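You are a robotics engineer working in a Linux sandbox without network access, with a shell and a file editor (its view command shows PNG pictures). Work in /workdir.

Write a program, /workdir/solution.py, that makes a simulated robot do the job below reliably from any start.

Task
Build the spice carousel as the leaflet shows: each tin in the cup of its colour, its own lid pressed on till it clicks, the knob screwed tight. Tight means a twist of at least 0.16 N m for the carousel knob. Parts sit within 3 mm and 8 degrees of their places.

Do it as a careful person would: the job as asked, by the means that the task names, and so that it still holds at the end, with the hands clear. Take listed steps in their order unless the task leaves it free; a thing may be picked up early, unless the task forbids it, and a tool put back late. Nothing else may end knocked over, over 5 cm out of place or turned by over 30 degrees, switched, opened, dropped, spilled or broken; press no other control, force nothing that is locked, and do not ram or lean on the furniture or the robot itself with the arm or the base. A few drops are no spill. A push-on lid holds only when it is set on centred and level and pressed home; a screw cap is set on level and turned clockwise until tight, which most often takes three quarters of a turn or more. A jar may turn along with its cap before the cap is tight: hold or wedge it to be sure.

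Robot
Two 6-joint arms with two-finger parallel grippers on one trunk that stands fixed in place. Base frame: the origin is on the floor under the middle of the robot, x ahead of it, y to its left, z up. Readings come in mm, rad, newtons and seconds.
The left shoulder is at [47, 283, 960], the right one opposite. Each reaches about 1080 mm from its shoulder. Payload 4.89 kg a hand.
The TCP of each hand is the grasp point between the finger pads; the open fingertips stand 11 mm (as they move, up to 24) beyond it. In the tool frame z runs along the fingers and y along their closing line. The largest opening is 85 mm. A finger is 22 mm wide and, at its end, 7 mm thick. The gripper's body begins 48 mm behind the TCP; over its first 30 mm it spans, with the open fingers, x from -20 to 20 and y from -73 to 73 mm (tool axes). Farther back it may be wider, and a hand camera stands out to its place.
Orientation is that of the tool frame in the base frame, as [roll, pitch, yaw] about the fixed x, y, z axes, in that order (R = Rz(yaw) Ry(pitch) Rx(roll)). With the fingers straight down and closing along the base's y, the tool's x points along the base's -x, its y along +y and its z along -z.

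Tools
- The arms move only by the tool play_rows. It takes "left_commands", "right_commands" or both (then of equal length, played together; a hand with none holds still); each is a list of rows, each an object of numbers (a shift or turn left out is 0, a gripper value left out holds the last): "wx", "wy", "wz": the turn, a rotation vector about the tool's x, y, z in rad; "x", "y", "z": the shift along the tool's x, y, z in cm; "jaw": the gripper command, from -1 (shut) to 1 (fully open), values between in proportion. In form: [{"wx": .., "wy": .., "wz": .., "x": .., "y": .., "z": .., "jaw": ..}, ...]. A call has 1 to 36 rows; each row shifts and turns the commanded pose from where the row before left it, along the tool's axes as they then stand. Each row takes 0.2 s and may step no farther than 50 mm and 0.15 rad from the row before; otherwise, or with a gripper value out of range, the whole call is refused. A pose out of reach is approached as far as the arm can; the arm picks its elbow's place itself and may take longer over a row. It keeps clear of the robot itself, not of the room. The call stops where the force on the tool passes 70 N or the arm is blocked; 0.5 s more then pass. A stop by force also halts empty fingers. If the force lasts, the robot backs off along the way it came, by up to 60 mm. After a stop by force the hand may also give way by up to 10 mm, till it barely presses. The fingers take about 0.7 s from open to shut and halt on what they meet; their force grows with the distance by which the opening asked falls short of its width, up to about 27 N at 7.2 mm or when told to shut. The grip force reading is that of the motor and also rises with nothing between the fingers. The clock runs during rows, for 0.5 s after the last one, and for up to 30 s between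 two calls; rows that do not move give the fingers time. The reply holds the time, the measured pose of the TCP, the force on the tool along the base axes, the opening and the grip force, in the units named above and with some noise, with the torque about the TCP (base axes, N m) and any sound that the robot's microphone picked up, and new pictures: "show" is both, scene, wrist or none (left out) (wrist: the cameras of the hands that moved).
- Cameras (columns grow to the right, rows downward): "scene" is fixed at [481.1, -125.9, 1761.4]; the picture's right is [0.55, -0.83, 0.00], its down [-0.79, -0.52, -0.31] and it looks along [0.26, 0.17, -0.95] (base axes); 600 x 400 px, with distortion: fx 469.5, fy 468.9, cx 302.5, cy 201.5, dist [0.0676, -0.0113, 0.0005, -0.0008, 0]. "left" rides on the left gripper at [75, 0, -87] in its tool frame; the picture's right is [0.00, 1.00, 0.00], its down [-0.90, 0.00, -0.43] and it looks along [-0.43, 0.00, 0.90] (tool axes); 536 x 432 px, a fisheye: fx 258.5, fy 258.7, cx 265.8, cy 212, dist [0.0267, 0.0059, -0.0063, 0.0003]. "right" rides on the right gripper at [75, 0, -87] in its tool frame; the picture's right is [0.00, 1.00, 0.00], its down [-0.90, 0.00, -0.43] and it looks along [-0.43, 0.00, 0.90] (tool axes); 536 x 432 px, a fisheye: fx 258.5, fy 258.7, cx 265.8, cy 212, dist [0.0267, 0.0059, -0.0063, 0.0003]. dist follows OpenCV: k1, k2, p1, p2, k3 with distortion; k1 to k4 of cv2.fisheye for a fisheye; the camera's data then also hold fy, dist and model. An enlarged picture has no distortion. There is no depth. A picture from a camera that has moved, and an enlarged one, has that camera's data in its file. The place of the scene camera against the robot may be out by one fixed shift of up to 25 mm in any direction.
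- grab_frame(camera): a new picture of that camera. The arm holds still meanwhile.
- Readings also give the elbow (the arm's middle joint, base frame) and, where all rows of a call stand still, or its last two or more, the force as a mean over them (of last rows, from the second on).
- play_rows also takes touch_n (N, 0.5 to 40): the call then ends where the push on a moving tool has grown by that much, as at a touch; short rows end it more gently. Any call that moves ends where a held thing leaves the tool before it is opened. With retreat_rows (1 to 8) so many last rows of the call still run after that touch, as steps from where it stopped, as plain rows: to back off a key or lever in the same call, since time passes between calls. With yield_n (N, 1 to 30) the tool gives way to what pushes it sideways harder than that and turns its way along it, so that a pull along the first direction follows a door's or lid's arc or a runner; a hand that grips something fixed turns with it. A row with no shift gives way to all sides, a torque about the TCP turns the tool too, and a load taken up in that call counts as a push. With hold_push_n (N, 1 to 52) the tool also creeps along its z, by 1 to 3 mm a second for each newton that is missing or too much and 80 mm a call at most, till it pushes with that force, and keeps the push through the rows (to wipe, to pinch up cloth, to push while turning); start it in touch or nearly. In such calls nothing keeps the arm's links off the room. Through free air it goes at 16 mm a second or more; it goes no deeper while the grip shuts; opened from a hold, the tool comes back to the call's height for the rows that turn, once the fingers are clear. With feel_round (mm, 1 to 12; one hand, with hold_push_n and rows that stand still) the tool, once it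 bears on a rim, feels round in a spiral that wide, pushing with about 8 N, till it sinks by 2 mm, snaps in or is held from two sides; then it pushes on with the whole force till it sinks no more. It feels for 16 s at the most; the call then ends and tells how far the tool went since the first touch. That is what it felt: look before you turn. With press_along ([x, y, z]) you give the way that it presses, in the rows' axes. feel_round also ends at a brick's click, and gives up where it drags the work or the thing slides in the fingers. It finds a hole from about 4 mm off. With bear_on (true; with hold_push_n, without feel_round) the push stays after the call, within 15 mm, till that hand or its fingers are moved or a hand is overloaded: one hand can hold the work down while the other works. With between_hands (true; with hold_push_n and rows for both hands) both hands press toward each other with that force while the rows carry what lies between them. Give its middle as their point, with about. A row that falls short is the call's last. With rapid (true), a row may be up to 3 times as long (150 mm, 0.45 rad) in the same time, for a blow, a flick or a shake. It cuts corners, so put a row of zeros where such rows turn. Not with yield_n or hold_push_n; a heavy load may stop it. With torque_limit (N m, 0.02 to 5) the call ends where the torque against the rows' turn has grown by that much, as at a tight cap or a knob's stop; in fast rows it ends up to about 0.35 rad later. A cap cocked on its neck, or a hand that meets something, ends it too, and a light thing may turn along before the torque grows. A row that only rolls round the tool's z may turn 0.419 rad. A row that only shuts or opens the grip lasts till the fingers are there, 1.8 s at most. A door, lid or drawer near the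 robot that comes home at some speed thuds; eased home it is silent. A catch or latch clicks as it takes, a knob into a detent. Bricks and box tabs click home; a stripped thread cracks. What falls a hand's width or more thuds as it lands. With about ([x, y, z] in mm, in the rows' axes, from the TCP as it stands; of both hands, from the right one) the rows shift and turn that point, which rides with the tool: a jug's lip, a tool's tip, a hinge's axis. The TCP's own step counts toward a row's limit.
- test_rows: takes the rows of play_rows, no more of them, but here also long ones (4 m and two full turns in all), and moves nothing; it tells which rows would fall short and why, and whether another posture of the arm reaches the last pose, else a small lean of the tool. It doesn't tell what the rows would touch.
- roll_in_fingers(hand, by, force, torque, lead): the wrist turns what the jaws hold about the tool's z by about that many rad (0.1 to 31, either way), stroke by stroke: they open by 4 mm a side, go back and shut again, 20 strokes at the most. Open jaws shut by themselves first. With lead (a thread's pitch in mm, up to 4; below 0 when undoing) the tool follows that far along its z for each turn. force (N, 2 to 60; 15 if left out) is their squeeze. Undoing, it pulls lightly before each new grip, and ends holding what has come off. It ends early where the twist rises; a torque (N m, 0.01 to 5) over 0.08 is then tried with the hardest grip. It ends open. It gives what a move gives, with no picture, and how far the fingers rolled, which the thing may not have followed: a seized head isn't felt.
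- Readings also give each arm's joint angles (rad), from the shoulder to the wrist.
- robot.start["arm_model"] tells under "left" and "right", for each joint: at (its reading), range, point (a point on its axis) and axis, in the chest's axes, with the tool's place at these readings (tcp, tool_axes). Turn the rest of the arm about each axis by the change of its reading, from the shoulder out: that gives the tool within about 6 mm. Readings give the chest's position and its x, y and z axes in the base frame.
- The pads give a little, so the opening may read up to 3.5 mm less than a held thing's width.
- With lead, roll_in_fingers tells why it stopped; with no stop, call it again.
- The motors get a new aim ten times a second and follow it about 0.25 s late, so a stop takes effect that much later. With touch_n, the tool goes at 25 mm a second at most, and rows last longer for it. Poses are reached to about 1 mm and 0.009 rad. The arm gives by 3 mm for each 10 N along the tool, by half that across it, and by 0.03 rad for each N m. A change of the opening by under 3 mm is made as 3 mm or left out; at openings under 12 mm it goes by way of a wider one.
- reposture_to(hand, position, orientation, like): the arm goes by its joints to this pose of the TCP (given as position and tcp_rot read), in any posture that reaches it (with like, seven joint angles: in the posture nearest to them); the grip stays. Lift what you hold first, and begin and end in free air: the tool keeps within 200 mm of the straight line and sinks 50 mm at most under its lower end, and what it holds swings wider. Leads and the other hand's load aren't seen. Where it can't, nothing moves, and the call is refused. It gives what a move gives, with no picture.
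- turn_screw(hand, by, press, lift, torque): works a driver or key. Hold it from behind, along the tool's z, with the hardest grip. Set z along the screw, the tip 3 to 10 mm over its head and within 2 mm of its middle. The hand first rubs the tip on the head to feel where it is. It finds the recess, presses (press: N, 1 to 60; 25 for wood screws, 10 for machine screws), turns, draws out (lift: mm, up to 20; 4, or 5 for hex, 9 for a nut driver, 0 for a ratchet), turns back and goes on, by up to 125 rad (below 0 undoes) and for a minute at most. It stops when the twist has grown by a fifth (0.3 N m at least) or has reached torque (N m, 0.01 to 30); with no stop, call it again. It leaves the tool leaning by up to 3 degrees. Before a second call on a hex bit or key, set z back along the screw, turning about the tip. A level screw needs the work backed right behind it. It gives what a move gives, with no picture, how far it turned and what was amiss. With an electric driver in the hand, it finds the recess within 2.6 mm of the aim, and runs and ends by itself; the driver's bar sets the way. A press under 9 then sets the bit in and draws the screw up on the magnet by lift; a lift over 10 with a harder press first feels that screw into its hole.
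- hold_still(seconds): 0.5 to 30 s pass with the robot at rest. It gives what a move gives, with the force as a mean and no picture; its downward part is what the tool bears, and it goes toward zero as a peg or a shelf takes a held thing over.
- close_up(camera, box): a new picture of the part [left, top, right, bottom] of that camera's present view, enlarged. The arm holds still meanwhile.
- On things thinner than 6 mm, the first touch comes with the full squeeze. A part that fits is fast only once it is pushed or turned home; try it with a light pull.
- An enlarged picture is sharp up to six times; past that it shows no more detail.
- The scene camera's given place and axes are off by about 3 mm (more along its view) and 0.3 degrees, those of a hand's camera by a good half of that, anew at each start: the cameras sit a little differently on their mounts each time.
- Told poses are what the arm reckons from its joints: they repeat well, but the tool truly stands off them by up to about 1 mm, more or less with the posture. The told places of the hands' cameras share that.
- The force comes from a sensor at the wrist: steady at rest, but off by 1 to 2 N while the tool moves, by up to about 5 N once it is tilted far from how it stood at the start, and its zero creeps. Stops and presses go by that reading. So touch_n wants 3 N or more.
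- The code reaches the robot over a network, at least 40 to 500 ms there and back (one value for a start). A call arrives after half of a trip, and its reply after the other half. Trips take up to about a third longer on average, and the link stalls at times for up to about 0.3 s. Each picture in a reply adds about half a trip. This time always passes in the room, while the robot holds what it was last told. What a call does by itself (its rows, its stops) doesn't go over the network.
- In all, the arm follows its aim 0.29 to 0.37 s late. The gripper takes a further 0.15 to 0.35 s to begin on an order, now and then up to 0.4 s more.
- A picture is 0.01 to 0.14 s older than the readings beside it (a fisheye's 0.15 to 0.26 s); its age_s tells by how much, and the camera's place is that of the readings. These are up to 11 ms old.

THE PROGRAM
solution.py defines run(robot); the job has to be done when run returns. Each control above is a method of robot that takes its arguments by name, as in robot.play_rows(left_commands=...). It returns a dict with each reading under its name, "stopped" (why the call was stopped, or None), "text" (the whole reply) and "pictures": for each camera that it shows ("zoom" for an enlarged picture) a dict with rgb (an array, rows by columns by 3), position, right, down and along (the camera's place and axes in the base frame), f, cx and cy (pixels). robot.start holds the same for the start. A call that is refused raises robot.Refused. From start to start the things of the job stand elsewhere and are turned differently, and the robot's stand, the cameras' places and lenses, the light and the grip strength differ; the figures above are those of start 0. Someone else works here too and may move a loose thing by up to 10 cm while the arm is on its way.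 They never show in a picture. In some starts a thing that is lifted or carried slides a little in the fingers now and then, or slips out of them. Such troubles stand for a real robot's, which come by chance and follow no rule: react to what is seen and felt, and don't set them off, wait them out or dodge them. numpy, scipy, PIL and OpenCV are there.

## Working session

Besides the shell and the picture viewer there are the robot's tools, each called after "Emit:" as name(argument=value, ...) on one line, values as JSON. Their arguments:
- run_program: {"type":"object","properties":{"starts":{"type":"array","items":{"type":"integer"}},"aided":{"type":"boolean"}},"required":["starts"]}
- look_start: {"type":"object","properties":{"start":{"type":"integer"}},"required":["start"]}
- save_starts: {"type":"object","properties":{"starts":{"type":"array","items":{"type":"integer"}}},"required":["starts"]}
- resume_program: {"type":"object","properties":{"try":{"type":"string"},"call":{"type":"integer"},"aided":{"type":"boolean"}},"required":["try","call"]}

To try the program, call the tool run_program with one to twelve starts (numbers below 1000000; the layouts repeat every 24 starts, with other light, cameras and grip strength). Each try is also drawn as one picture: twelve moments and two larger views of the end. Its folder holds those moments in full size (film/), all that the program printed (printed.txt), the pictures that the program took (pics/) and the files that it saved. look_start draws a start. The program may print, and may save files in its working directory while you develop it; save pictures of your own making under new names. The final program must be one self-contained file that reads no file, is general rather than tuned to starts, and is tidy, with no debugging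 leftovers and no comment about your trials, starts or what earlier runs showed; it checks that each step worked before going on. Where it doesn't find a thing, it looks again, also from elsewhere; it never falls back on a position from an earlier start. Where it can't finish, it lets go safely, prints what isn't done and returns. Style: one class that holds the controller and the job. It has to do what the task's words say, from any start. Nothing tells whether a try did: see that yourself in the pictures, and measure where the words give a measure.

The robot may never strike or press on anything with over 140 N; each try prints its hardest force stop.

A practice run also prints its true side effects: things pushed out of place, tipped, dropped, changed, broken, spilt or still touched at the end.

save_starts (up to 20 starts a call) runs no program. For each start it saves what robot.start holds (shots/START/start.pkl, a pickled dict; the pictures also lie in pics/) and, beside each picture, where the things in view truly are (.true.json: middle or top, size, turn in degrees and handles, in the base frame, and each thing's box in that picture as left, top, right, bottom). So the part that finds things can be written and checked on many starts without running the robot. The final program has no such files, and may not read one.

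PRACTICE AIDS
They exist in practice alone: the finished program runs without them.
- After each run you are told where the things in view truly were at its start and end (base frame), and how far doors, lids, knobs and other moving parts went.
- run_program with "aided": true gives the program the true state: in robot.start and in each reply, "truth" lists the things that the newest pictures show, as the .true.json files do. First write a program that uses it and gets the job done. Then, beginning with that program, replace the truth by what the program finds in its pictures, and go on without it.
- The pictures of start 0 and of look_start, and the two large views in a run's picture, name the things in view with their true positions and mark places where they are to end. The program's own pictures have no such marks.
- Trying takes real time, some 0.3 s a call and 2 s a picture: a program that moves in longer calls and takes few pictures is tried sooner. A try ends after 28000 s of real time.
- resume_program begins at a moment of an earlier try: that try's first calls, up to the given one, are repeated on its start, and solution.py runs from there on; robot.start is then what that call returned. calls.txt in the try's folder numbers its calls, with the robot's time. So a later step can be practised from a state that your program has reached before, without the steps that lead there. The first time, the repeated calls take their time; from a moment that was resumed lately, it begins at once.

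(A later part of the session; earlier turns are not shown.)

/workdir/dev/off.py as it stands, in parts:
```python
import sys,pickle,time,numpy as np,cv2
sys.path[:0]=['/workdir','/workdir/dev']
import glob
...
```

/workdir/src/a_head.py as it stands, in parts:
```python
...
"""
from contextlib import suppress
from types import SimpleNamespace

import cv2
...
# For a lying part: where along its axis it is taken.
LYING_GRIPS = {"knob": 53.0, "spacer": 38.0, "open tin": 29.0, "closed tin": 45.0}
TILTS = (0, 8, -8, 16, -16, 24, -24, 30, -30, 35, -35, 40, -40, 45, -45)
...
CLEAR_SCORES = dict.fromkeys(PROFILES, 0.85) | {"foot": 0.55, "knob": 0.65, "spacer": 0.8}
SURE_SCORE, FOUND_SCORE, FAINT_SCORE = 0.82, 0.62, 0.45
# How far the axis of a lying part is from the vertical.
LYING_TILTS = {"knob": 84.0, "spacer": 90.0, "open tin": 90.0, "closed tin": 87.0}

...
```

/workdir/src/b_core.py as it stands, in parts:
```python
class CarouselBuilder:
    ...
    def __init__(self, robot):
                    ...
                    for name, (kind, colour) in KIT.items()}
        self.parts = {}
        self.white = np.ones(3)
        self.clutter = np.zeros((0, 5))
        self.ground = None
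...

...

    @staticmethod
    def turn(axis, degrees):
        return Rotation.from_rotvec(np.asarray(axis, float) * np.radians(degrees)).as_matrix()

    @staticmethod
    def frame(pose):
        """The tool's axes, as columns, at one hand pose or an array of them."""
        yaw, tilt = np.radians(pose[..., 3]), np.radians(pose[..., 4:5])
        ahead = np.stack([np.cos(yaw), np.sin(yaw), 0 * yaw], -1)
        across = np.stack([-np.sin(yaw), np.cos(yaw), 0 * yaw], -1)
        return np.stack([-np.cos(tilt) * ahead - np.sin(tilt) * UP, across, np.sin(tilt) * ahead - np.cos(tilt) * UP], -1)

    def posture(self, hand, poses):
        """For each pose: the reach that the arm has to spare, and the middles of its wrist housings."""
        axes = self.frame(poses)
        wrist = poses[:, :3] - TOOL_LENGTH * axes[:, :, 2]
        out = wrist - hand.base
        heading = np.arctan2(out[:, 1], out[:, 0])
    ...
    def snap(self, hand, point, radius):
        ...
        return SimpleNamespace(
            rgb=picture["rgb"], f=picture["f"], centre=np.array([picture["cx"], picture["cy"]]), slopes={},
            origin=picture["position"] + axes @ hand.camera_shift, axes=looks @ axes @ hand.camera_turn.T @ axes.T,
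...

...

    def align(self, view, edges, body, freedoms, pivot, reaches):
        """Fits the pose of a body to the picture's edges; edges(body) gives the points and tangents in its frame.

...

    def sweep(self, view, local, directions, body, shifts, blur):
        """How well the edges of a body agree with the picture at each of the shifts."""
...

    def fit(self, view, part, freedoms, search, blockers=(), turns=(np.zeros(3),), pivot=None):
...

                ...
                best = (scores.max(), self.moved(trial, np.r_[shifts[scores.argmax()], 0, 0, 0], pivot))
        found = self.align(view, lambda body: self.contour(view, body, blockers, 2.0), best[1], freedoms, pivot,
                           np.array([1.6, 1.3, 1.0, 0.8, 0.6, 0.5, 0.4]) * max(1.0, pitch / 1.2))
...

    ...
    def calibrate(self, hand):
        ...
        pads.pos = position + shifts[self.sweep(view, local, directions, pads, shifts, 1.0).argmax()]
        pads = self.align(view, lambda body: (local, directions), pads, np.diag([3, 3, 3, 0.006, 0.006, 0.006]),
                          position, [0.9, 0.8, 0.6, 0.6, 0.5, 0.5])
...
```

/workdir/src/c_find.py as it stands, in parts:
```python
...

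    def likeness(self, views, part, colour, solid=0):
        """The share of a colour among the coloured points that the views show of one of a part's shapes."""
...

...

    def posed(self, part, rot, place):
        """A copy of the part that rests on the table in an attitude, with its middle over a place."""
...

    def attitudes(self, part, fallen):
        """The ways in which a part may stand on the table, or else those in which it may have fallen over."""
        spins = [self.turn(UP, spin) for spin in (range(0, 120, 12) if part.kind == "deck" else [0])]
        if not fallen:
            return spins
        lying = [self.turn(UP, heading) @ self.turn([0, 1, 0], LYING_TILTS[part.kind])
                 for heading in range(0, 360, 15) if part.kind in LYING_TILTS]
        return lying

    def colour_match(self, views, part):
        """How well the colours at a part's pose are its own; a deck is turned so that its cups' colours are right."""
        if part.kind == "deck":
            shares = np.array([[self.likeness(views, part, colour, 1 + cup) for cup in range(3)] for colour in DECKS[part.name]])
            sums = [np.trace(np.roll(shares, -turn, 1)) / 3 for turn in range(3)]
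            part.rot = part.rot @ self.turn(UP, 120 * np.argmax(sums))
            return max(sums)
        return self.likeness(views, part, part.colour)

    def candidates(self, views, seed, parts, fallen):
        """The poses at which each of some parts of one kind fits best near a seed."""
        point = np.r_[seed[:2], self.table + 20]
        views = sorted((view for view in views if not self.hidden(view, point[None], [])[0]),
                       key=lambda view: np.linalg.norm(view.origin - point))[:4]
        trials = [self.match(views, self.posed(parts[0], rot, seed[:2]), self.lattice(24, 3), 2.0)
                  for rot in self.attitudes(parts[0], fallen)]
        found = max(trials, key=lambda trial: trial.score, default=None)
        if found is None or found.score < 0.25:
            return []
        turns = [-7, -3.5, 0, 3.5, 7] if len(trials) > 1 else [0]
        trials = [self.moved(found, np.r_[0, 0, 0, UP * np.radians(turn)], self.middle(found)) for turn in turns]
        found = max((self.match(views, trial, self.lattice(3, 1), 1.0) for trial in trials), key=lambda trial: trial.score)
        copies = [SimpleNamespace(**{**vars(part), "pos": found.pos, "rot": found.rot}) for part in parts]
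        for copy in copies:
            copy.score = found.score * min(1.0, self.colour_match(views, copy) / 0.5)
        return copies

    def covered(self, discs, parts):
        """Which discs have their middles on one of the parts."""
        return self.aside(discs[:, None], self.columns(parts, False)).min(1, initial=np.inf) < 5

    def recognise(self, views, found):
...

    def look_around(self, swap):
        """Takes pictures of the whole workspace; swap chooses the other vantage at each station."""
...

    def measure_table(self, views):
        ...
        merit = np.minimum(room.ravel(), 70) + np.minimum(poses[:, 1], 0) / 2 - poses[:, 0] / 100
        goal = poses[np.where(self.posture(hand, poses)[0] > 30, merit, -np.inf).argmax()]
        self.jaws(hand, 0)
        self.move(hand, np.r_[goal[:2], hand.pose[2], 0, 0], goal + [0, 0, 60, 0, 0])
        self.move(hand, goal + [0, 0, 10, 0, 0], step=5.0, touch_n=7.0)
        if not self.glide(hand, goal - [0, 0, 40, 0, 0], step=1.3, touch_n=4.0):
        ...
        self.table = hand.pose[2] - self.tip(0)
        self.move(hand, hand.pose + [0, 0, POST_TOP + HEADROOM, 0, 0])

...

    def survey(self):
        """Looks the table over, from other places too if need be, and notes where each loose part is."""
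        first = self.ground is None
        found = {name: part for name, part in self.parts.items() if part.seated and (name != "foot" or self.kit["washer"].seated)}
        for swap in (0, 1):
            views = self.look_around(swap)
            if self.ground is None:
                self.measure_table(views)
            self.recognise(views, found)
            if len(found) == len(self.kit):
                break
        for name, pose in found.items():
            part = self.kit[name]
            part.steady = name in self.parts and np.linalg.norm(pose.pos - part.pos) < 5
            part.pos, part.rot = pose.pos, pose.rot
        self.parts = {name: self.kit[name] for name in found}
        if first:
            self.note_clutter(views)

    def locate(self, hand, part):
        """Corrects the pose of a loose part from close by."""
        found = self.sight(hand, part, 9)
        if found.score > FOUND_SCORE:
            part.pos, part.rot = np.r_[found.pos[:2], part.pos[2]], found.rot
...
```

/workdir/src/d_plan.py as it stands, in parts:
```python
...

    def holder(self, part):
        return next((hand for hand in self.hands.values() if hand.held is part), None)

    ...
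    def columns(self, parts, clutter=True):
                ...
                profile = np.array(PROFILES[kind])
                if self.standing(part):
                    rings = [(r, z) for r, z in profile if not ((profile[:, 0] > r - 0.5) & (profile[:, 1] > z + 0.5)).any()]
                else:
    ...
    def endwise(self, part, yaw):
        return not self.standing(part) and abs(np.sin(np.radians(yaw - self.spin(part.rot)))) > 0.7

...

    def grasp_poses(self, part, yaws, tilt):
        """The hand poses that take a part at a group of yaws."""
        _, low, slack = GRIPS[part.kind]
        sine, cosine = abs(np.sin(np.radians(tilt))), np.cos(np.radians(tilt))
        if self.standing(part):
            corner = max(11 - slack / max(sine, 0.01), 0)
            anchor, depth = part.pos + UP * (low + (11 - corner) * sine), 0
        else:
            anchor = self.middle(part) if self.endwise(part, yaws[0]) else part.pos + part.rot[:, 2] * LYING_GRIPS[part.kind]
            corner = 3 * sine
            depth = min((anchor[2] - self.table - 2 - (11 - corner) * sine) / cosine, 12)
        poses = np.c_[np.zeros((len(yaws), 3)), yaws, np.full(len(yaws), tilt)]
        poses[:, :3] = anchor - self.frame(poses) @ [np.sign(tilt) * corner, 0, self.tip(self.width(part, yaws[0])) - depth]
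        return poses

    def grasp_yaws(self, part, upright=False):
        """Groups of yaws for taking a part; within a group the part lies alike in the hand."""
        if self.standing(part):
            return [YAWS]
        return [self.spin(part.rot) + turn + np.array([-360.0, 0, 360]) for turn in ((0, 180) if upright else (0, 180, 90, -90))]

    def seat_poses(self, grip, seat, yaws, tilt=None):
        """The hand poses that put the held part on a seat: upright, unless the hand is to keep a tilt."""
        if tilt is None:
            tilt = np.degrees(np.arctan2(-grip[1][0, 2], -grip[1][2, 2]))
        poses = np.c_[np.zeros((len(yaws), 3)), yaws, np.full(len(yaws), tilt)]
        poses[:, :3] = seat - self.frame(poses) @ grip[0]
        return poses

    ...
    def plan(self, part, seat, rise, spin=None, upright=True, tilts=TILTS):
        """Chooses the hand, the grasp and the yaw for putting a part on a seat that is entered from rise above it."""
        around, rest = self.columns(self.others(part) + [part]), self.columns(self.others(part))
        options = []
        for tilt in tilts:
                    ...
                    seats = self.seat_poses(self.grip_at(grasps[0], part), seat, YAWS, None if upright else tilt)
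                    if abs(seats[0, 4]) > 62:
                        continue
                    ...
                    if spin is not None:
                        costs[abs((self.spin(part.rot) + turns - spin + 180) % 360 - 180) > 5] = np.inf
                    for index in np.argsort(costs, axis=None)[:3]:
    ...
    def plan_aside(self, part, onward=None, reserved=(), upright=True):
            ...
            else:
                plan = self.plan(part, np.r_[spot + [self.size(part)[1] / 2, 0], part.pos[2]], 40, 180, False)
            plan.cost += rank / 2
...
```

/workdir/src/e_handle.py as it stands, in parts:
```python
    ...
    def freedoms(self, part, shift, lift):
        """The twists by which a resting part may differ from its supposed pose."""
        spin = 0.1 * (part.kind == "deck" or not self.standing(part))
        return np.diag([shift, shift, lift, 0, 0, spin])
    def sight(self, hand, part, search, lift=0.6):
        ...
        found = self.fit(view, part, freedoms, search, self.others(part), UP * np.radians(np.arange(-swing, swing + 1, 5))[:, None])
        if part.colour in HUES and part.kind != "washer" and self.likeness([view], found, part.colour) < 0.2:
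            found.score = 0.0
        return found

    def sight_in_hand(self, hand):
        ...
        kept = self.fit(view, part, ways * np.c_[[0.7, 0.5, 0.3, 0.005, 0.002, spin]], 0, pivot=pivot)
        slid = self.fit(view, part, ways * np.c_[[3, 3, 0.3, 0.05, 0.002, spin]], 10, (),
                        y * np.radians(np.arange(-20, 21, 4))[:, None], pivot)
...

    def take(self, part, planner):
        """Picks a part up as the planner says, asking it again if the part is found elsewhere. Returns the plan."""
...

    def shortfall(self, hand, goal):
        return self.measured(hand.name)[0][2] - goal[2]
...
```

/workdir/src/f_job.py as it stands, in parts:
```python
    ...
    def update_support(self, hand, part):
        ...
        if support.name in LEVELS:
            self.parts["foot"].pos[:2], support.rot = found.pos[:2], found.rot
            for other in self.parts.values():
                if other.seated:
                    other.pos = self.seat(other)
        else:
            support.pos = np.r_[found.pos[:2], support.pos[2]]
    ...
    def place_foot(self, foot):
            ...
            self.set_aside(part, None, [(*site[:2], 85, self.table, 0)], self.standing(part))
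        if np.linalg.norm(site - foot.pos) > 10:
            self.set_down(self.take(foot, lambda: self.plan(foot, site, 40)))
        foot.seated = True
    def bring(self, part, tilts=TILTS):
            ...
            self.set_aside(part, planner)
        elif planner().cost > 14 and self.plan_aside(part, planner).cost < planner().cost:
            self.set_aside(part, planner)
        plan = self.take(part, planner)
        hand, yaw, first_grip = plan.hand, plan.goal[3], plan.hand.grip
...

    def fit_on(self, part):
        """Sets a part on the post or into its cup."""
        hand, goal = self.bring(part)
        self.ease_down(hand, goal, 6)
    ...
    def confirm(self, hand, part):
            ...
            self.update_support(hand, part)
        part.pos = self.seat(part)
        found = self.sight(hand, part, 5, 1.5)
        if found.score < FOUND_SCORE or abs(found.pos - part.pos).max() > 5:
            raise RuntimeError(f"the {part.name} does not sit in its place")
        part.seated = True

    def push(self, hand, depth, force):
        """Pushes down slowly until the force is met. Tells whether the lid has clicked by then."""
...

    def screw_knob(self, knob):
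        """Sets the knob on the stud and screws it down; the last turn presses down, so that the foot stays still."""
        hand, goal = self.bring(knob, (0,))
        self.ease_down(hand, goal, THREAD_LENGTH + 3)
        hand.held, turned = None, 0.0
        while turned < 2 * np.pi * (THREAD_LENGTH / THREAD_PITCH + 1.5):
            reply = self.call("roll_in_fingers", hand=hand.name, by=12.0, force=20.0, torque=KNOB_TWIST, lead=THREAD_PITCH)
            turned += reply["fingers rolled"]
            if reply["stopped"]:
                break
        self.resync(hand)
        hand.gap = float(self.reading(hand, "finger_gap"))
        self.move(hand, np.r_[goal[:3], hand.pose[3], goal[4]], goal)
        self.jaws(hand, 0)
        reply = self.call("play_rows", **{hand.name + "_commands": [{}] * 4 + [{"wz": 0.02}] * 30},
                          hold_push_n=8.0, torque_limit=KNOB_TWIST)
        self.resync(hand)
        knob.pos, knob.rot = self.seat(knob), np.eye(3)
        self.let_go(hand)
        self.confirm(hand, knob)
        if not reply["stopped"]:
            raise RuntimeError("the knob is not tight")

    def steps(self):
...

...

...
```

```bash
cd /workdir && python3 - <<'EOF'
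import pickle,cv2,numpy as np
out=[]
for f in ['runs/022_start55/survey182.pkl','runs/021_start48/survey275.pkl']:
    d=pickle.load(open(f,'rb')); V=d['views']; print(V[0].rgb.shape, V[0].f)
    out.append(np.hstack([cv2.resize(V[i].rgb,(600,600)) for i in (0,3,4)]))
cv2.imwrite('/tmp/a.png',np.vstack(out)[...,::-1])
print(d['truth']['orange tin'])
EOF
grep -h -A5 "lid (held)" runs/022_start5[12]/log.txt | grep -v "fit" | cut -c1-170 | head -0; awk '/== ck green_lid/,/== ck spacer/' runs/022_start52/log.txt | cut -c1-200 | tail -12
```

```text
(536, 536, 3) 371.1
(536, 536, 3) 369.4
{'name': 'annatto tin', 'centre': [812.0, 10.0, 876.0], 'size': [43.0, 43.0, 48.0], 'yaw': 84.0, 'tilt': 3, 'foot_top_z': [851.0, 902.0]}
  #144 325.0 play r n=11  p=[806.2, -50.2, 931.7] F=[0.3, 0.4, 0.6] T=[-0.06, 0.08, -0.03] gap=47.2  | 
  fit 145 green tin d=[ 0.6 -0.3  0.6] rot=[0. 0. 0.] sc=1.04 n=251 mid=[779.6  -2.5 796.8] true=[780.0, -2.0, 797.0] tilt=0
  fit 146 green lid (held) d=[ 0.2 -0.1  0.4] rot=[ 0.1 -0.1 -0. ] sc=0.97 n=99 mid=[806.4 -50.3 916. ] true=[807.0, -50.0, 917.0] tilt=0
  fit 146 green lid (held) d=[-0.5 -0.5  1.6] rot=[-1.6  2.8  0. ] sc=0.90 n=101 mid=[806.  -50.5 917.2] true=[807.0, -50.0, 917.0] tilt=0
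  #147 328.9 play r n=7  p=[779.3, -1.9, 854.6] F=[0.7, 0.1, 0.7] T=[0.0, 0.12, -0.01] gap=47.2  | 
  #148 330.9 play r n=5 {'touch_n': 7.0} p=[779.2, -2.3, 836.8] F=[0.8, 0.1, 0.6] T=[-0.02, 0.14, -0.02] gap=47.2  | 
  #149 333.1 play r n=6 {'touch_n': 5.0} p=[779.2, -2.4, 834.9] F=[0.3, 0.1, 1.8] T=[-0.02, 0.01, -0.01] gap=47.2 stopped in row 6 (right hand): TOUCH | 
  #150 335.4 play r n=9 {'touch_n': 8} p=[779.5, -2.6, 834.7] F=[0.1, 0.4, 2.1] T=[-0.05, -0.01, -0.01] gap=47.2 stopped in row 7 (right hand): TOUCH | 
  #151 338.1 play r n=9 {'touch_n': 12} p=[779.7, -2.6, 833.3] F=[0.6, 0.7, 2.5] T=[0.02, -0.02, -0.01] gap=47.2 stopped in row 9 (right hand): TOUCH | heard: snap
  #152 339.8 play r n=1  p=[779.9, -3.0, 832.3] F=[0.4, 0.2, 0.2] T=[-0.03, 0.07, -0.01] gap=63.2  | 
  #153 341.8 play r n=5  p=[779.9, -2.9, 926.9] F=[0.7, 0.4, 0.1] T=[-0.06, 0.09, -0.02] gap=63.2  | 
== ck spacer call 153
```

View /tmp/a.png

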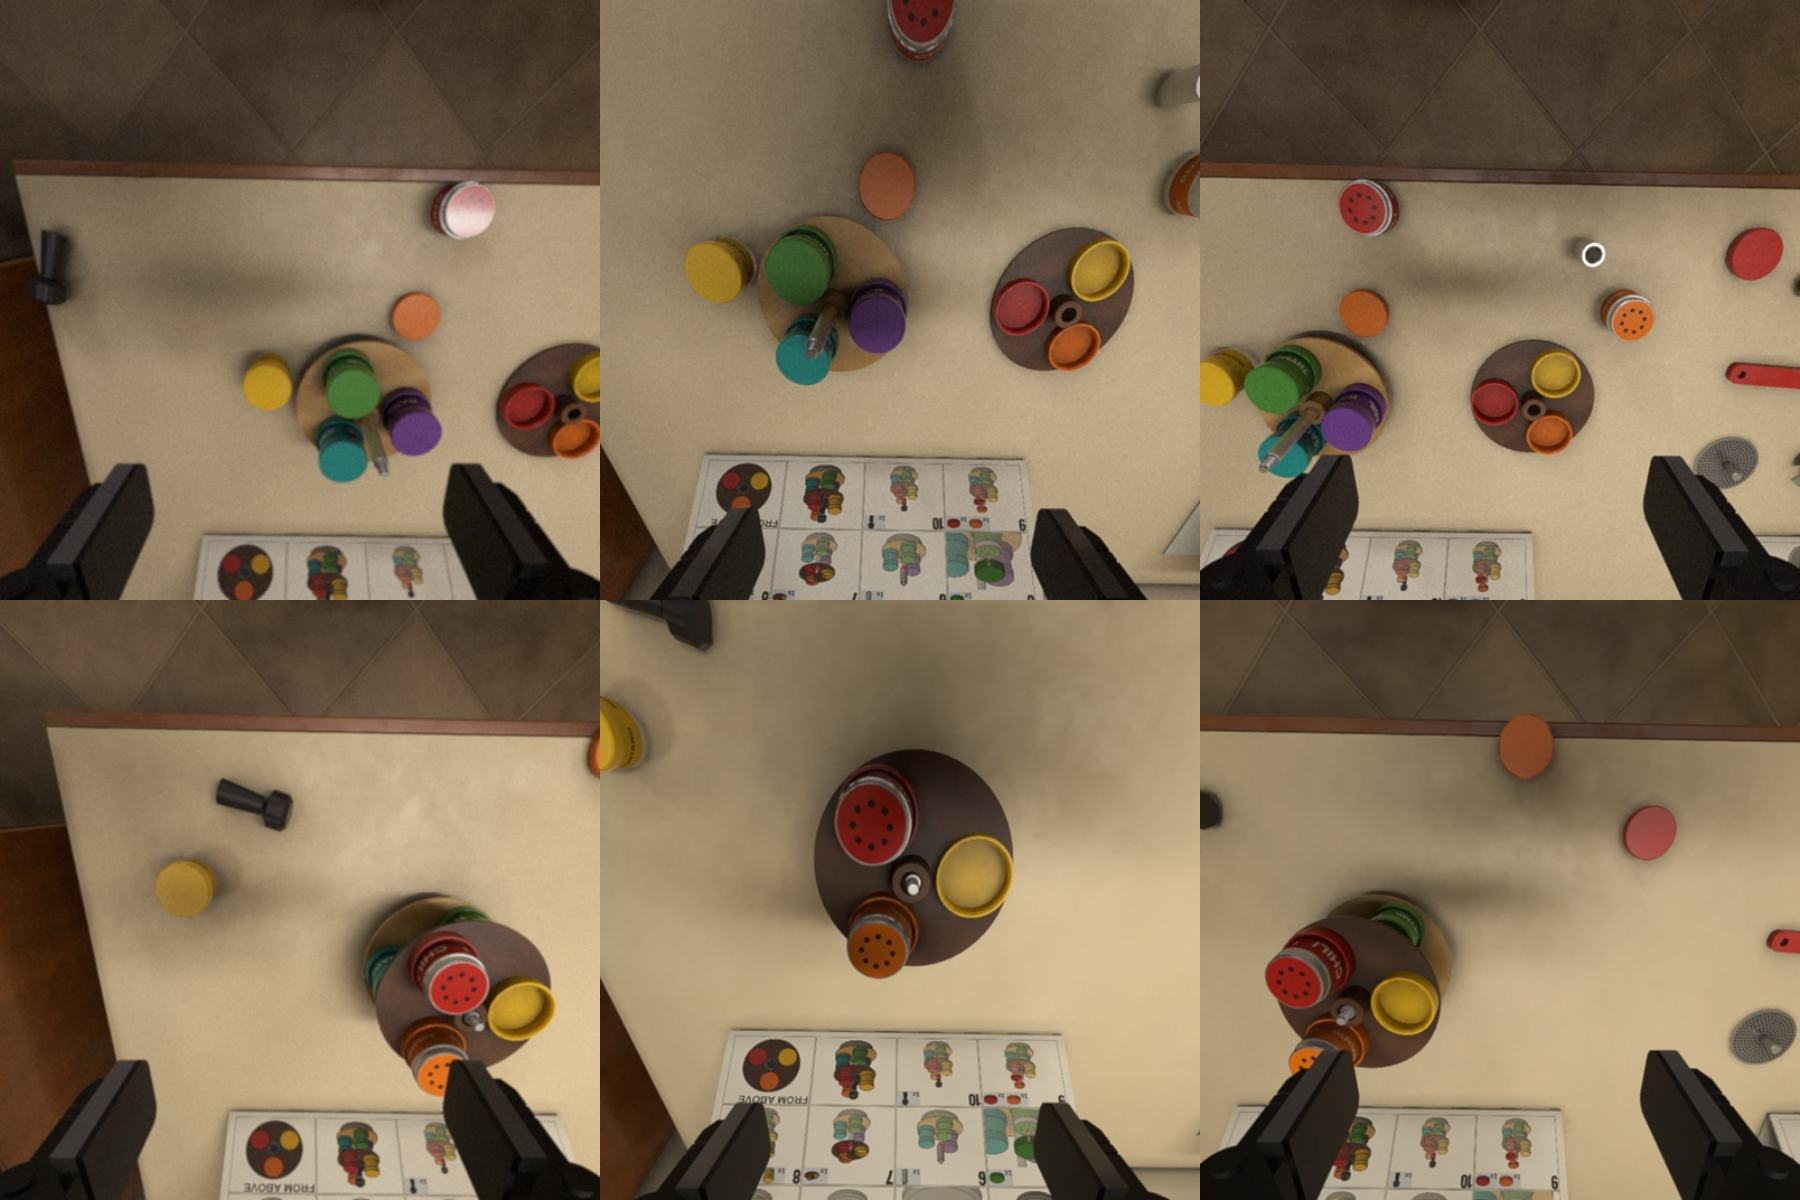

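```bash
cd /workdir && cp -r src /tmp/src_v1 && cat > /tmp/e2.py <<'EOF'
import sys; sys.path.insert(0,'/workdir/dev')
from ed import *
# ---- core: multi-view align, falling short
between('src/b_core.py',"    def align(self, view, edges","    def sweep(",'''    def align(self, views, edges, body, freedoms, pivot, reaches):
        """Fits the pose of a body to the pictures' edges; edges(view, body) gives the points and tangents in its frame.

        Each row of freedoms is a twist that the body may make, scaled to the size that is to be expected.
        """
        amounts = np.zeros(len(freedoms))
        for index, reach in enumerate(reaches):
            now = self.moved(body, amounts @ freedoms, pivot)
            if index % 3 == 0:
                outlines = [(view, *edges(view, now)) for view in views]
            stiffness, pull = np.eye(len(amounts)), -amounts
            for view, local, directions in outlines:
                if len(local) < 12:
                    continue
                pixel = np.linalg.norm(pivot - view.origin) / view.f
                points = local @ now.rot.T + now.pos
                pixels, normals = self.normals(view, points, directions @ now.rot.T)
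                offset, weight = self.nearest_edges(view, pixels, normals, max(reach / pixel, 1.5))
                weight *= (pixel / 0.6) ** 2 * 200 / len(points)
                nudged = points + 0.01 * (freedoms[:, None, :3] + np.cross(freedoms[:, None, 3:], points - pivot))
                effects = ((self.project(view, nudged) - pixels) * normals).sum(2) * 100
                stiffness += (effects * weight) @ effects.T
                pull += effects @ (weight * offset)
            amounts += np.linalg.solve(stiffness, pull)
        return self.moved(body, amounts @ freedoms, pivot)

''')
sub('src/b_core.py',"self.align(view, lambda body: self.contour(view, body, blockers, 2.0)","self.align([view], lambda _, body: self.contour(view, body, blockers, 2.0)")
sub('src/b_core.py',"self.align(view, lambda body: (local, directions)","self.align([view], lambda *_: (local, directions)")
sub('src/b_core.py',"""            if reply["stopped"]:
                self.resync(hand)
                return reply["stopped"]
""","""            if reply["stopped"] or "out of reach" in reply["text"]:
                self.resync(hand)
                return reply["stopped"] or "out of reach"
""")
sub('src/b_core.py',"rgb=picture[\"rgb\"], f=picture[\"f\"], centre=np.array([picture[\"cx\"], picture[\"cy\"]]), slopes={},",
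 "rgb=picture[\"rgb\"], f=picture[\"f\"], centre=np.array([picture[\"cx\"], picture[\"cy\"]]), slopes={}, patches={},")
sub('src/b_core.py',"        self.parts = {}\n","        self.parts = {}\n        self.seen = set()\n")

# ---- finder
between('src/c_find.py',"    def likeness(","    @staticmethod\n    def lattice",'''    def classify(self, view, pixels, colour):
        """For rows of pixels: whether they are nearest to a colour, and how saturated they are."""
        balanced = pixels / self.white / np.percentile(view.rgb[::8, ::8, 1], 90)
        hue, saturation, light = cv2.split(cv2.cvtColor(np.float32(balanced), cv2.COLOR_RGB2HSV))
        if colour not in HUES:
            return (saturation < 0.25) & (light < (0.45 if colour == "black" else 2)), np.ones(hue.shape)
        return abs((hue[..., None] - list(HUES.values()) + 180) % 360 - 180).argmin(-1) == list(HUES).index(colour), saturation

    def likeness(self, views, part, colour, solid=0, blockers=()):
        """The share of a colour among the coloured points that the views show of one of a part's shapes."""
        kind, offset = self.solids(part)[solid]
        profile = np.array(PROFILES[kind], float)
        ring = np.exp(2j * np.pi * np.arange(14) / 14)
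        points = np.concatenate([np.c_[r * ring.real, r * ring.imag, z + 0 * ring.real]
                                 for ends in zip(profile, np.roll(profile, -1, 0))
                                 for r, z in np.linspace(*ends, int(np.linalg.norm(ends[1] - ends[0]) / 4) + 2)[1:-1]])
        points = (points + offset) @ part.rot.T + part.pos
        share, total = 0.0, 0.02
        for view in views:
            alike, saturation = self.classify(view, self.sample(view.rgb, self.project(view, points)[None]), colour)
            shown = ~self.hidden(view, points, [part, *blockers])
            weight = np.clip(saturation[0, shown] - 0.2, 0, 0.25)
            share, total = share + weight @ alike[0, shown], total + (weight + 0.02).sum()
        return share / total

    def match(self, views, part, shifts, blur, blockers=()):
        """A copy of the part at the shift where its edges agree best with all the views together, with a score."""
        total, count = np.zeros(len(shifts)), 0
        for view in views:
            local, directions = self.contour(view, part, list(blockers), 4.0)
            if len(local) >= 12:
                total += len(local) * self.sweep(view, local, directions, part, shifts, blur)
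                count += len(local)
        found = self.moved(part, np.r_[shifts[total.argmax()], 0, 0, 0], part.pos)
        found.score = total.max() / (count + 20) / CLEAR_SCORES[part.kind]
        return found

''')
between('src/c_find.py',"    def attitudes(","    def look_around(",'''    def attitudes(self, part, fallen):
        """The ways in which a part may stand on the table, or else those in which it may lie on it."""
        if fallen:
            return [self.turn(UP, heading) @ self.turn([0, 1, 0], LYING_TILTS[part.kind])
                    for heading in range(0, 360, 15) if part.kind in LYING_TILTS]
        return [self.turn(UP, spin) for spin in (range(0, 120, 12) if part.kind == "deck" else [0])]

    def colour_match(self, views, part, blockers=()):
        """How surely the colours at a part's pose are its own; a deck is turned so that its cups' colours are right."""
        if part.kind != "deck":
            return min(1.0, 2 * self.likeness(views, part, part.colour, 0, blockers))
        shares = np.array([[self.likeness(views, part, colour, 1 + cup) for cup in range(3)] for colour in DECKS[part.name]])
        sums = [np.trace(np.roll(shares, -turn, 1)) / 3 for turn in range(3)]
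        part.rot = part.rot @ self.turn(UP, 120 * np.argmax(sums))
        return min(1.0, 2 * max(sums))

    def nearest_views(self, views, point):
        return sorted((view for view in views if not self.hidden(view, point[None], [])[0]),
                      key=lambda view: np.linalg.norm(view.origin - point))[:4]

    def best_match(self, views, trials, reach):
        """The trial pose that fits best when it is shifted on the level within reach and turned a little."""
        found = max((self.match(views, trial, self.lattice(reach, 3), 2.0) for trial in trials), key=SCORE)
        turns = [-7, -3.5, 0, 3.5, 7] if len(trials) > 1 else [0]
        trials = [self.moved(found, np.r_[0, 0, 0, UP * np.radians(turn)], self.middle(found)) for turn in turns]
        return max((self.match(views, trial, self.lattice(3, 1), 1.0) for trial in trials), key=SCORE)

    def candidates(self, views, place, parts, fallen):
        """The poses at which each of some parts of one kind fits best on the table near a place."""
        views = self.nearest_views(views, np.r_[place, self.table + 20])
        trials = [self.posed(parts[0], rot, place) for rot in self.attitudes(parts[0], fallen)]
        if not trials:
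            return []
        found = self.best_match(views, trials, 24)
        copies = [SimpleNamespace(**{**vars(part), "pos": found.pos, "rot": found.rot}) for part in parts]
        for copy in copies:
            copy.score = found.score * self.colour_match(views, copy) if found.score > 0.25 else 0.0
        return copies

    def covered(self, discs, parts):
        """Which discs have their middles on one of the parts."""
        return self.aside(discs[:, None], self.columns(parts, False)).min(1, initial=np.inf) < 5

    def recognise(self, views, found):
        """Adds the poses of the parts that are not yet among those found, first of those that clearly stand."""
        seeds, options = self.blobs(self.map_table(views, (3, 15, 30, 48))[1]), []
        for fallen, least_score in ((False, SURE_SCORE), (True, FOUND_SCORE)):
            for seed in seeds[~self.covered(seeds, found.values())]:
                for kind, (least, most) in BLOB_RADII.items():
                    parts = [part for part in self.kit.values() if part.kind == kind and part.name not in found]
                    if parts and least <= seed[2] <= most:
                        options += self.candidates(views, seed[:2], parts, fallen)
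            for option in sorted(options, key=SCORE, reverse=True):
                if option.score > least_score and not self.covered(self.middle(option)[None], found.values())[0]:
                    found.setdefault(option.name, option)
        for part in self.parts.values():
            resting = found.get(part.name, SimpleNamespace(score=FOUND_SCORE - 0.1, pos=np.full(3, np.inf)))
            if not part.seated and resting.score < SURE_SCORE and np.linalg.norm(resting.pos - part.pos) > 5:
                tumbled = self.find_tumbled(views, part, seeds, [pose for pose in found.values() if pose.name != part.name])
                if tumbled.score > resting.score + 0.1:
                    found[part.name] = tumbled

    def colour_votes(self, views, colour, points):
        """How well the views agree that there is a patch of a colour at each of a grid of points."""
        total, count = 0.0, 1.0
        for view in views:
            if colour not in view.patches:
                alike, saturation = self.classify(view, view.rgb, colour)
                vivid = np.float32(alike * np.clip(4 * saturation - 1.2, 0, 1) * abs(view.bare))
                view.patches[colour] = np.dstack([cv2.GaussianBlur(vivid, (0, 0), 12), abs(view.bare)])
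            said = self.sample(view.patches[colour], self.project(view, points))
            total, count = total + said[..., 0], count + said[..., 1]
        return total / count

    def likely_places(self, views, part, seeds, known):
        """Where the middle of a fallen part, or of a deck's first cup, may be."""
        places = []
        colour = DECKS[part.name][0] if part.kind == "deck" else part.colour
        if colour != "grey":
            grid = WORKSPACE[::2, ::2][self.ground[::2, ::2] > 0]
            points = np.array([np.c_[grid, np.full(len(grid), self.table + height)] for height in range(6, 190, 6)])
            votes = self.colour_votes(views, colour, points).ravel()
            points = points.reshape(-1, 3)
            for other in known:
                for index, (kind, offset) in enumerate(self.solids(other)):
                    if colour == (DECKS[other.name][index - 1] if index else other.colour):
                        middle = other.pos + other.rot @ (offset + UP * np.max(PROFILES[kind], 0)[1] / 2)
                        votes[np.linalg.norm((points - middle) * [1, 1, 0.6], axis=1) < 24] = 0
            while len(places) < 3 and votes.max() > 0.1:
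                places.append(points[votes.argmax()])
                votes[np.linalg.norm((points - places[-1]) * [1, 1, 0.6], axis=1) < 28] = 0
        if part.kind != "deck":
            if part.name != "foot" and self.support(part).seated:
                places.insert(1, self.seat(part) + UP * (self.size(part)[1] / 2 + 4))
            seeds = seeds[~self.covered(seeds, known) & (self.aside(seeds[:, None], self.clutter).min(1) > 10)]
            places += [np.r_[seed[:2], self.table + 18] for seed in seeds[:3]]
        return places

    def find_tumbled(self, views, part, seeds, known):
        """Seeks a part that may lean on other things or lie on them, in any attitude."""
        deck, best = part.kind == "deck", SimpleNamespace(score=0.0)
        step = 9 if deck else 18
        rots = Rotation.from_euler("ZYZ", [(heading, tilt, spin) for tilt in range(0, 60 if deck else 181, step)
                                           for heading in np.linspace(0, 360, int(360 / step * np.sin(np.radians(tilt))) + 1, False)
                                           for spin in (range(0, 360, 8) if deck else [0])], degrees=True).as_matrix()
        anchors = [self.cup_offset(cup) + UP * CUP_RIM / 1.5 for cup in range(3)] if deck else [UP * self.size(part)[1] / 2]
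        for place in self.likely_places(views, part, seeds, known):
            near = self.nearest_views(views, place)
            blockers = [other for other in known if np.linalg.norm(other.pos - place) < 170]
            origins, chosen = place - rots @ anchors[0], range(len(rots))
            if deck:
                votes = [self.colour_votes(near, colour, (origins + rots @ anchor)[None])[0]
                         for colour, anchor in zip(DECKS[part.name], anchors)]
                chosen = np.argsort(-np.sum(votes, 0))[:40]
            trials = [self.match(near, SimpleNamespace(**{**vars(part), "pos": origins[index], "rot": rots[index]}),
                                 self.lattice(12, 4, 16), 3.0, blockers) for index in chosen]
            for trial in sorted(trials, key=SCORE)[-10:]:
                trial = self.align(near, lambda view, body: self.contour(view, body, blockers, 3.0), trial,
                                   np.diag([5, 5, 5, 0.2, 0.2, 0.2]), self.middle(trial), [4, 3.5, 3, 2.5, 2, 1.5, 1.2, 1, 1])
                trial = self.match(near, trial, np.zeros((1, 3)), 1.0, blockers)
                trial.score *= self.colour_match(near, trial, blockers)
                best = max(best, trial, key=SCORE)
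            if best.score > SURE_SCORE:
                break
        if best.score and self.lean(best) < 5:
            best.rot = self.turn(UP, self.spin(best.rot))
        return best

    def find_carousel(self, views):
        """Finds the unfinished carousel anew by its uppermost deck, or else by its foot."""
        top = next(self.kit[name] for name in ("spice deck", "herb deck", "foot") if self.kit[name].seated)
        views = self.nearest_views(views, self.middle(top))
        trials = [SimpleNamespace(**{**vars(top), "rot": rot}) for rot in self.attitudes(top, False)]
        for reach in (9, 120):
            found = self.best_match(views, trials, reach)
            if found.score * self.colour_match(views, found) > FAINT_SCORE:
                return self.move_carousel(top, found)

    def move_carousel(self, part, found):
        """Moves the record of the carousel along with one of its parts."""
        self.kit["foot"].pos[:2], part.rot = found.pos[:2], found.rot
        for other in self.parts.values():
            if other.seated:
                other.pos = self.seat(other)

''')
between('src/c_find.py',"        goal = poses[np.where(self.posture","        self.move(hand, goal + [0, 0, 10",'''        high = [0, 0, POST_TOP + HEADROOM, 0, 0]
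        goal = poses[np.where(self.posture(hand, poses + high)[0] > 30, merit, -np.inf).argmax()]
        self.jaws(hand, 0)
        self.travel(hand, goal + high)
        self.move(hand, goal + [0, 0, 60, 0, 0])
''')
sub('src/c_find.py',"self.move(hand, hand.pose + [0, 0, POST_TOP + HEADROOM, 0, 0])","self.move(hand, hand.pose + high)")
between('src/c_find.py',"    def survey(","    def locate(",'''    def survey(self):
        """Looks the table over, from other places too if need be, and notes where each part is."""
        begun = self.kit["washer"].seated
        found = {name: part for name, part in self.parts.items() if part.seated and begun}
        for swap in (0, 1):
            views = self.look_around(swap)
            if not self.parts and not swap:
                self.measure_table(views)
            if begun:
                self.find_carousel(views)
            self.recognise(views, found)
            for name, pose in found.items():
                part = self.kit[name]
                part.steady = name in self.parts and np.linalg.norm(pose.pos - part.pos) < 5
                part.pos, part.rot = pose.pos, pose.rot
                self.parts[name] = part
            if len(found) == len(self.kit):
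                break
        if not self.seen:
            self.note_clutter(views)
        self.seen = set(found)

''')
sub('src/a_head.py',"from contextlib import suppress\n","from contextlib import suppress\nfrom operator import attrgetter\n")
sub('src/a_head.py',"SURE_SCORE, FOUND_SCORE, FAINT_SCORE = 0.82, 0.62, 0.45\n","SURE_SCORE, FOUND_SCORE, FAINT_SCORE = 0.82, 0.62, 0.45\nSCORE = attrgetter(\"score\")\n")
sub('src/a_head.py','LYING_GRIPS = {"knob": 53.0, "spacer": 38.0, "open tin": 29.0, "closed tin": 45.0}','LYING_GRIPS = {"knob": 53.0, "spacer": 38.0, "open tin": 29.0, "closed tin": 45.0, "lid": 6.0, "washer": 4.5, "foot": 40.0}')

# ---- planner
between('src/d_plan.py',"    @staticmethod\n    def standing(","    def holder(",'''    @staticmethod
    def lean(part):
        return np.degrees(np.arccos(np.clip(part.rot[2, 2], -1, 1)))

    @staticmethod
    def heading(part):
        """The direction towards which a part leans or lies."""
        return np.degrees(np.arctan2(part.rot[1, 2], part.rot[0, 2]))

    def standing(self, part):
        return self.lean(part) < 50

    def on_table(self, part):
        """Whether a part stands upright on the table itself."""
        return self.lean(part) < 1 and part.pos[2] < self.table + 2.5

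''')
sub('src/d_plan.py',"""                if self.standing(part):
                    rings""","""                if self.lean(part) < 20:
                    rings""")
sub('src/d_plan.py',"abs(np.sin(np.radians(yaw - self.spin(part.rot)))) > 0.7","abs(np.sin(np.radians(yaw - self.heading(part)))) > 0.7")
between('src/d_plan.py',"    def grasp_poses(","    def seat_poses(",'''    def grasp_poses(self, part, yaws, tilt):
        """The hand poses that take a part at a group of yaws."""
        _, low, slack = GRIPS[part.kind]
        poses = np.c_[np.zeros((len(yaws), 3)), yaws, np.full(len(yaws), tilt)]
        axes, axis = self.frame(poses), part.rot[:, 2]
        slant, _, cosine = -(axis if self.standing(part) else UP) @ axes[0]
        sine = abs(slant)
        if self.standing(part):
            corner = max(11 - slack / max(sine, 0.01), 0)
            anchor, depth = part.pos + axis * (low + (11 - corner) * sine), 0
        else:
            anchor = self.middle(part) if self.endwise(part, yaws[0]) else part.pos + axis * LYING_GRIPS[part.kind]
            corner = 3 * sine
            depth = min((anchor[2] - self.lowest(part) - 2 - (11 - corner) * sine) / cosine, 12)
        poses[:, :3] = anchor - axes @ [np.sign(slant) * corner, 0, self.tip(self.width(part, yaws[0])) - depth]
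        return poses

    def grasp_yaws(self, part, upright=False):
        """Groups of yaws for taking a part; within a group the part lies alike in the hand."""
        if self.lean(part) < 1:
            return [YAWS]
        if self.standing(part):
            turns = [turn for turn in range(0, 360, 20) if self.lean(part) * abs(np.sin(np.radians(turn))) < 10]
        else:
            turns = (0, 180) if upright else (0, 180, 90, -90)
        return [self.heading(part) + turn + np.array([-360.0, 0, 360]) for turn in turns]

''')
sub('src/d_plan.py',"""        around, rest = self.columns(self.others(part) + [part]), self.columns(self.others(part))
""","""        rest = self.columns(self.others(part))
        around = np.vstack([rest, self.columns([part], False)]) if self.lean(part) < 1 else rest
""")
sub('src/d_plan.py',"if abs(seats[0, 4]) > 62:","if abs(seats[0, 4]) > (46 if self.standing(part) else 62):")
sub('src/d_plan.py',"np.r_[spot + [self.size(part)[1] / 2, 0], part.pos[2]], 40, 180, False)","np.r_[spot + [self.size(part)[1] / 2, 0], self.posed(part, part.rot, spot).pos[2]], 40, 180, False)")
sub('src/d_plan.py',"""                        costs[abs((self.spin(part.rot) + turns - spin""","""                        facing = self.spin(part.rot) if upright else self.heading(part)
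                        costs[abs((facing + turns - spin""")
between('src/c_find.py',"    def posed(","    def attitudes(",'''    @staticmethod
    def lowest(part):
        radii, heights = np.transpose(PROFILES[part.kind])
        return part.pos[2] + (heights * part.rot[2, 2] - radii * np.hypot(*part.rot[:2, 2])).min()

    def posed(self, part, rot, place):
        """A copy of the part that rests on the table in an attitude, with its middle over a place."""
        copy = SimpleNamespace(**{**vars(part), "pos": np.r_[place - rot[:2, 2] * self.size(part)[1] / 2, 0], "rot": rot})
        copy.pos[2] = self.table - self.lowest(copy)
        return copy

''')

# ---- handling
sub('src/e_handle.py','''        spin = 0.1 * (part.kind == "deck" or not self.standing(part))''','''        spin = 0.1 * (part.kind == "deck" or self.lean(part) > 1)''')
sub('src/e_handle.py',"""        if part.colour in HUES and part.kind != "washer" and self.likeness([view], found, part.colour) < 0.2:
            found.score = 0.0
""","""        if part.kind == "deck":
            self.colour_match([view], found)
        elif part.colour in HUES and part.kind != "washer" and self.likeness([view], found, part.colour) < 0.2:
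            found.score = 0.0
""") if False else None
between('src/e_handle.py',"    def take(","    def shortfall(",'''    def grasp(self, part, planner):
        """Closes the fingers on a part as the planner says, asking it again if the part is found elsewhere."""
        for _ in range(4):
            plan = planner()
            if plan.hand is None:
                raise RuntimeError(f"there is no way to take the {part.name}")
            hand, planned, width = plan.hand, self.middle(part), self.width(part, plan.grasp[3])
            self.jaws(hand, width + OPEN_BY)
            self.travel(hand, self.above(hand, plan.grasp))
            self.locate(hand, part)
            yaws = np.concatenate(self.grasp_yaws(part))
            pose = self.grasp_poses(part, [yaws[abs(yaws - plan.grasp[3]).argmin()]], plan.grasp[4])[0]
            if np.linalg.norm(self.middle(part) - planned) < 5 and abs(pose[3] - plan.grasp[3]) < 8:
                break
        else:
            raise RuntimeError(f"the {part.name} is not where it was seen")
        self.move(hand, np.r_[pose[:2], hand.pose[2], pose[3:]], np.r_[pose[:2], min(hand.pose[2], pose[2] + 60), pose[3:]])
        if self.glide(hand, pose, step=5.0, touch_n=7.0) and self.shortfall(hand, pose) > 3:
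            raise RuntimeError(f"the fingers met something on their way down to the {part.name}")
        if abs(self.jaws(hand, 0) - width + 1) > 4:
            self.jaws(hand, width + OPEN_BY)
            raise RuntimeError(f"the fingers missed the {part.name}")
        return plan

    def take(self, part, planner):
        """Picks a part up, and lifts it slowly till it is clear of its neighbours. Returns the plan."""
        plan = self.grasp(part, planner)
        hand = plan.hand
        hand.way_back = SimpleNamespace(hand=hand, goal=hand.pose, seat=part.pos, upright=self.on_table(part))
        hand.held, part.steady, self.heard = part, False, ""
        self.note_grip(hand)
        # The closing pads centre the part and set it square between them.
        place, rot = hand.grip
        if not self.endwise(part, hand.pose[3]):
            rot = Rotation.from_rotvec(np.cross(rot[:, 2], rot[:, 2] * [1, 0, 1])).as_matrix() @ rot
        hand.grip = (np.r_[place[0], -rot[1, 2] * self.size(part)[1] / 2, place[2]], rot)
        self.move(hand, self.above(hand, hand.pose), step=10.0)
        return plan

''')
sub('src/e_handle.py',"[[3, 3, 0.3, 0.05, 0.002, spin]], 10, (),","[[3, 3, 0.3, 0.05, 0.002, spin]], 16, (),")

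# ---- job
sub('src/f_job.py',"""            self.parts["foot"].pos[:2], support.rot = found.pos[:2], found.rot
            for other in self.parts.values():
                if other.seated:
                    other.pos = self.seat(other)
""","""            self.move_carousel(support, found)
""")
sub('src/f_job.py',"""        elif planner().cost > 14 and self.plan_aside(part, planner).cost < planner().cost:
            self.set_aside(part, planner)
""","""        elif not self.on_table(part) or planner().cost > 14 and self.plan_aside(part, planner).cost < planner().cost:
            self.set_aside(part, planner)
""")
sub('src/f_job.py',"""        if np.linalg.norm(site - foot.pos) > 10:
""","""        if np.linalg.norm(site - foot.pos) > 10 or not self.on_table(foot):
""")
sub('src/f_job.py',"""    def fit_on(self, part):
        \"\"\"Sets a part on the post or into its cup.\"\"\"
""","""    def at_seat(self, part, height=4.0):
        \"\"\"Whether a part stands level over its seat, no more than height above it, and turned as it should be.\"\"\"
        off, spin = part.pos - self.seat(part), self.wanted_spin(part)
        turned = spin is not None and abs((self.spin(part.rot) - spin + 180) % 360 - 180) > 7
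        return self.lean(part) < 8 and np.hypot(*off[:2]) < 5 and -4 < off[2] < height and not turned

    def fit_on(self, part):
        \"\"\"Sets a part on the post or into its cup, unless it is found there already.\"\"\"
        if self.at_seat(part):
            part.pos, part.seated = self.seat(part), True
            return
""")
between('src/f_job.py',"        part.pos = self.seat(part)\n        found = self.sight(hand, part, 5, 1.5)","    def push(",'''        part.pos = self.seat(part)
        found = self.sight(hand, part, 5, 1.5)
        if found.score < FOUND_SCORE or not self.at_seat(found):
            raise RuntimeError(f"the {part.name} does not sit in its place")
        part.rot, part.seated = found.rot, True

''')
between('src/f_job.py',"    def screw_knob(","    def steps(",'''    def screw_knob(self, knob):
        """Sets the knob on the stud and screws it down; the last turn presses down, so that the foot stays still."""
        if self.at_seat(knob, THREAD_LENGTH + 4):
            hand = self.grasp(knob, lambda: self.plan(knob, knob.pos, 0, tilts=(0,))).hand
        else:
            hand, goal = self.bring(knob, (0,))
            if abs(goal[4]) > 3:
                raise RuntimeError("the knob has tilted in the fingers")
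            self.ease_down(hand, goal, THREAD_LENGTH + 3)
        hand.held, start, turned = None, hand.pose, 0.0
        while turned < 2 * np.pi * (THREAD_LENGTH / THREAD_PITCH + 1.5):
            reply = self.call("roll_in_fingers", hand=hand.name, by=12.0, force=20.0, torque=KNOB_TWIST, lead=THREAD_PITCH)
            turned += reply["fingers rolled"]
            if reply["stopped"]:
                break
        self.resync(hand)
        self.move(hand, np.r_[hand.pose[:3], start[3:]])
        self.jaws(hand, 0)
        reply = self.call("play_rows", **{hand.name + "_commands": [{}] * 4 + [{"wz": 0.02}] * 30},
                          hold_push_n=8.0, torque_limit=KNOB_TWIST)
        self.resync(hand)
        knob.pos, knob.rot = self.seat(knob), np.eye(3)
        self.let_go(hand)
        if "torque" not in (reply["stopped"] or ""):
            raise RuntimeError("the knob is not tight")
        self.confirm(hand, knob)

''')
between('src/f_job.py',"    def free_hand(","    def complete(",'''    def free_hand(self):
        """Lifts the working hand clear and puts back what it still holds."""
        hand = self.active
        if hand.held is None and 3 < self.reading(hand, "finger_gap") < 80:
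            self.jaws(hand, self.reading(hand, "finger_gap") + 6)
        self.move(hand, self.above(hand, hand.pose), step=15.0)
        if hand.held is not None:
            self.set_down(hand.way_back)

''')
sub('src/f_job.py',"""                if attempt:
                    self.survey()
                if part.name not in self.parts:""","""                if attempt or part.name not in self.seen:
                    self.survey()
                if part.name not in self.seen:""")
sub('src/f_job.py',"            self.survey()\n            for step, name","            for step, name")
EOF
python3 /tmp/e2.py && grep -n "holder\|edge_count" src/*.py; cat dev/off.py dev/t3.py
```

```text
src/b_core.py:353:        found.edge_count = len(local)
src/d_plan.py:20:    def holder(self, part):
import sys,pickle,time,numpy as np,cv2
sys.path[:0]=['/workdir','/workdir/dev']
import glob
src=''.join(open(f).read() for f in sorted(glob.glob('/workdir/src/[a-f]_*.py')))+open('/workdir/dev/hook.py').read()
exec(compile(src,'sol','exec'),globals())
from mont import mont
class R:
    Refused=Exception
    def __init__(s,n): s.start=pickle.load(open(f'/workdir/shots/{n%24}/start.pkl','rb'))
def load(n):
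    d=pickle.load(open(glob.glob(f'/workdir/runs/*_start{n}/survey.pkl')[-1],'rb')); b=CarouselBuilder(R(n)); return b,d['views'],d['truth']
from off import *
from multiprocessing import Pool
def one(n):
    cv2.setNumThreads(1)
    b,V,T=load(n); V=V[:8]; b.table=740.; t=time.time()
    for v in V: v.bare=b.bare_map(v)
    b.white=np.exp(np.insert(np.median([v.tint for v in V],0),1,0))
    F={}; b.recognise(V,F)
    for k,f in F.items(): p=b.kit[k]; p.pos,p.rot=f.pos,f.rot; b.parts[k]=p
    b.note_clutter(V); site,way=b.building_site()
    im=np.dstack([np.clip(b.ground,0,120)]*3).astype(np.uint8)
    for c,col in [(c,(0,0,255)) for c in b.clutter[:-1]]+[(c,(0,255,0)) for c in b.columns(b.parts.values(),False)]+[((*site[:2],69),(255,255,0))]: cv2.circle(im,(int((c[0]-480)/3),int((c[1]+520)/3)),int(c[2]/3),col,1)
    y=int((b.clutter[-1][1]+400+520)/3); im[max(y,0)]=255
    out=f'{n} n={len(F)} min={min((round(f.score,2),k) for k,f in F.items())} clutter={len(b.clutter)} site={site[:2]} way={[p.name for p in way]} '
    for p in way: del b.parts[p.name]
    p=b.plan(b.parts['foot'],site,40); out+=f'foot:{p.cost:.0f} '; b.parts['foot'].pos=site
    for step,name in b.steps()[1:]:
        if name not in b.parts: continue
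        part=b.parts[name]; seat=b.seat(part) if name!='knob' else None
        p=b.plan(part,seat,b.rise(part),b.wanted_spin(part)) if seat is not None else b.plan_aside(part,lambda q:b.plan(q,b.seat(part),15,tilts=(0,)))
        out+=f'{p.cost:.0f} '
        if p.hand and seat is not None: part.rot=b.turn(UP,b.spin(part.rot)+p.goal[3]-p.grasp[3]); b.active=p.hand
        if seat is not None: part.pos=seat
    return out+f'{time.time()-t:.0f}s',im
if __name__=='__main__':
    R=Pool(2).map(one,range(24,36))
    for r in R: print(r[0])
    mont([r[1] for r in R],'/workdir/pics/m1.png',6)
```

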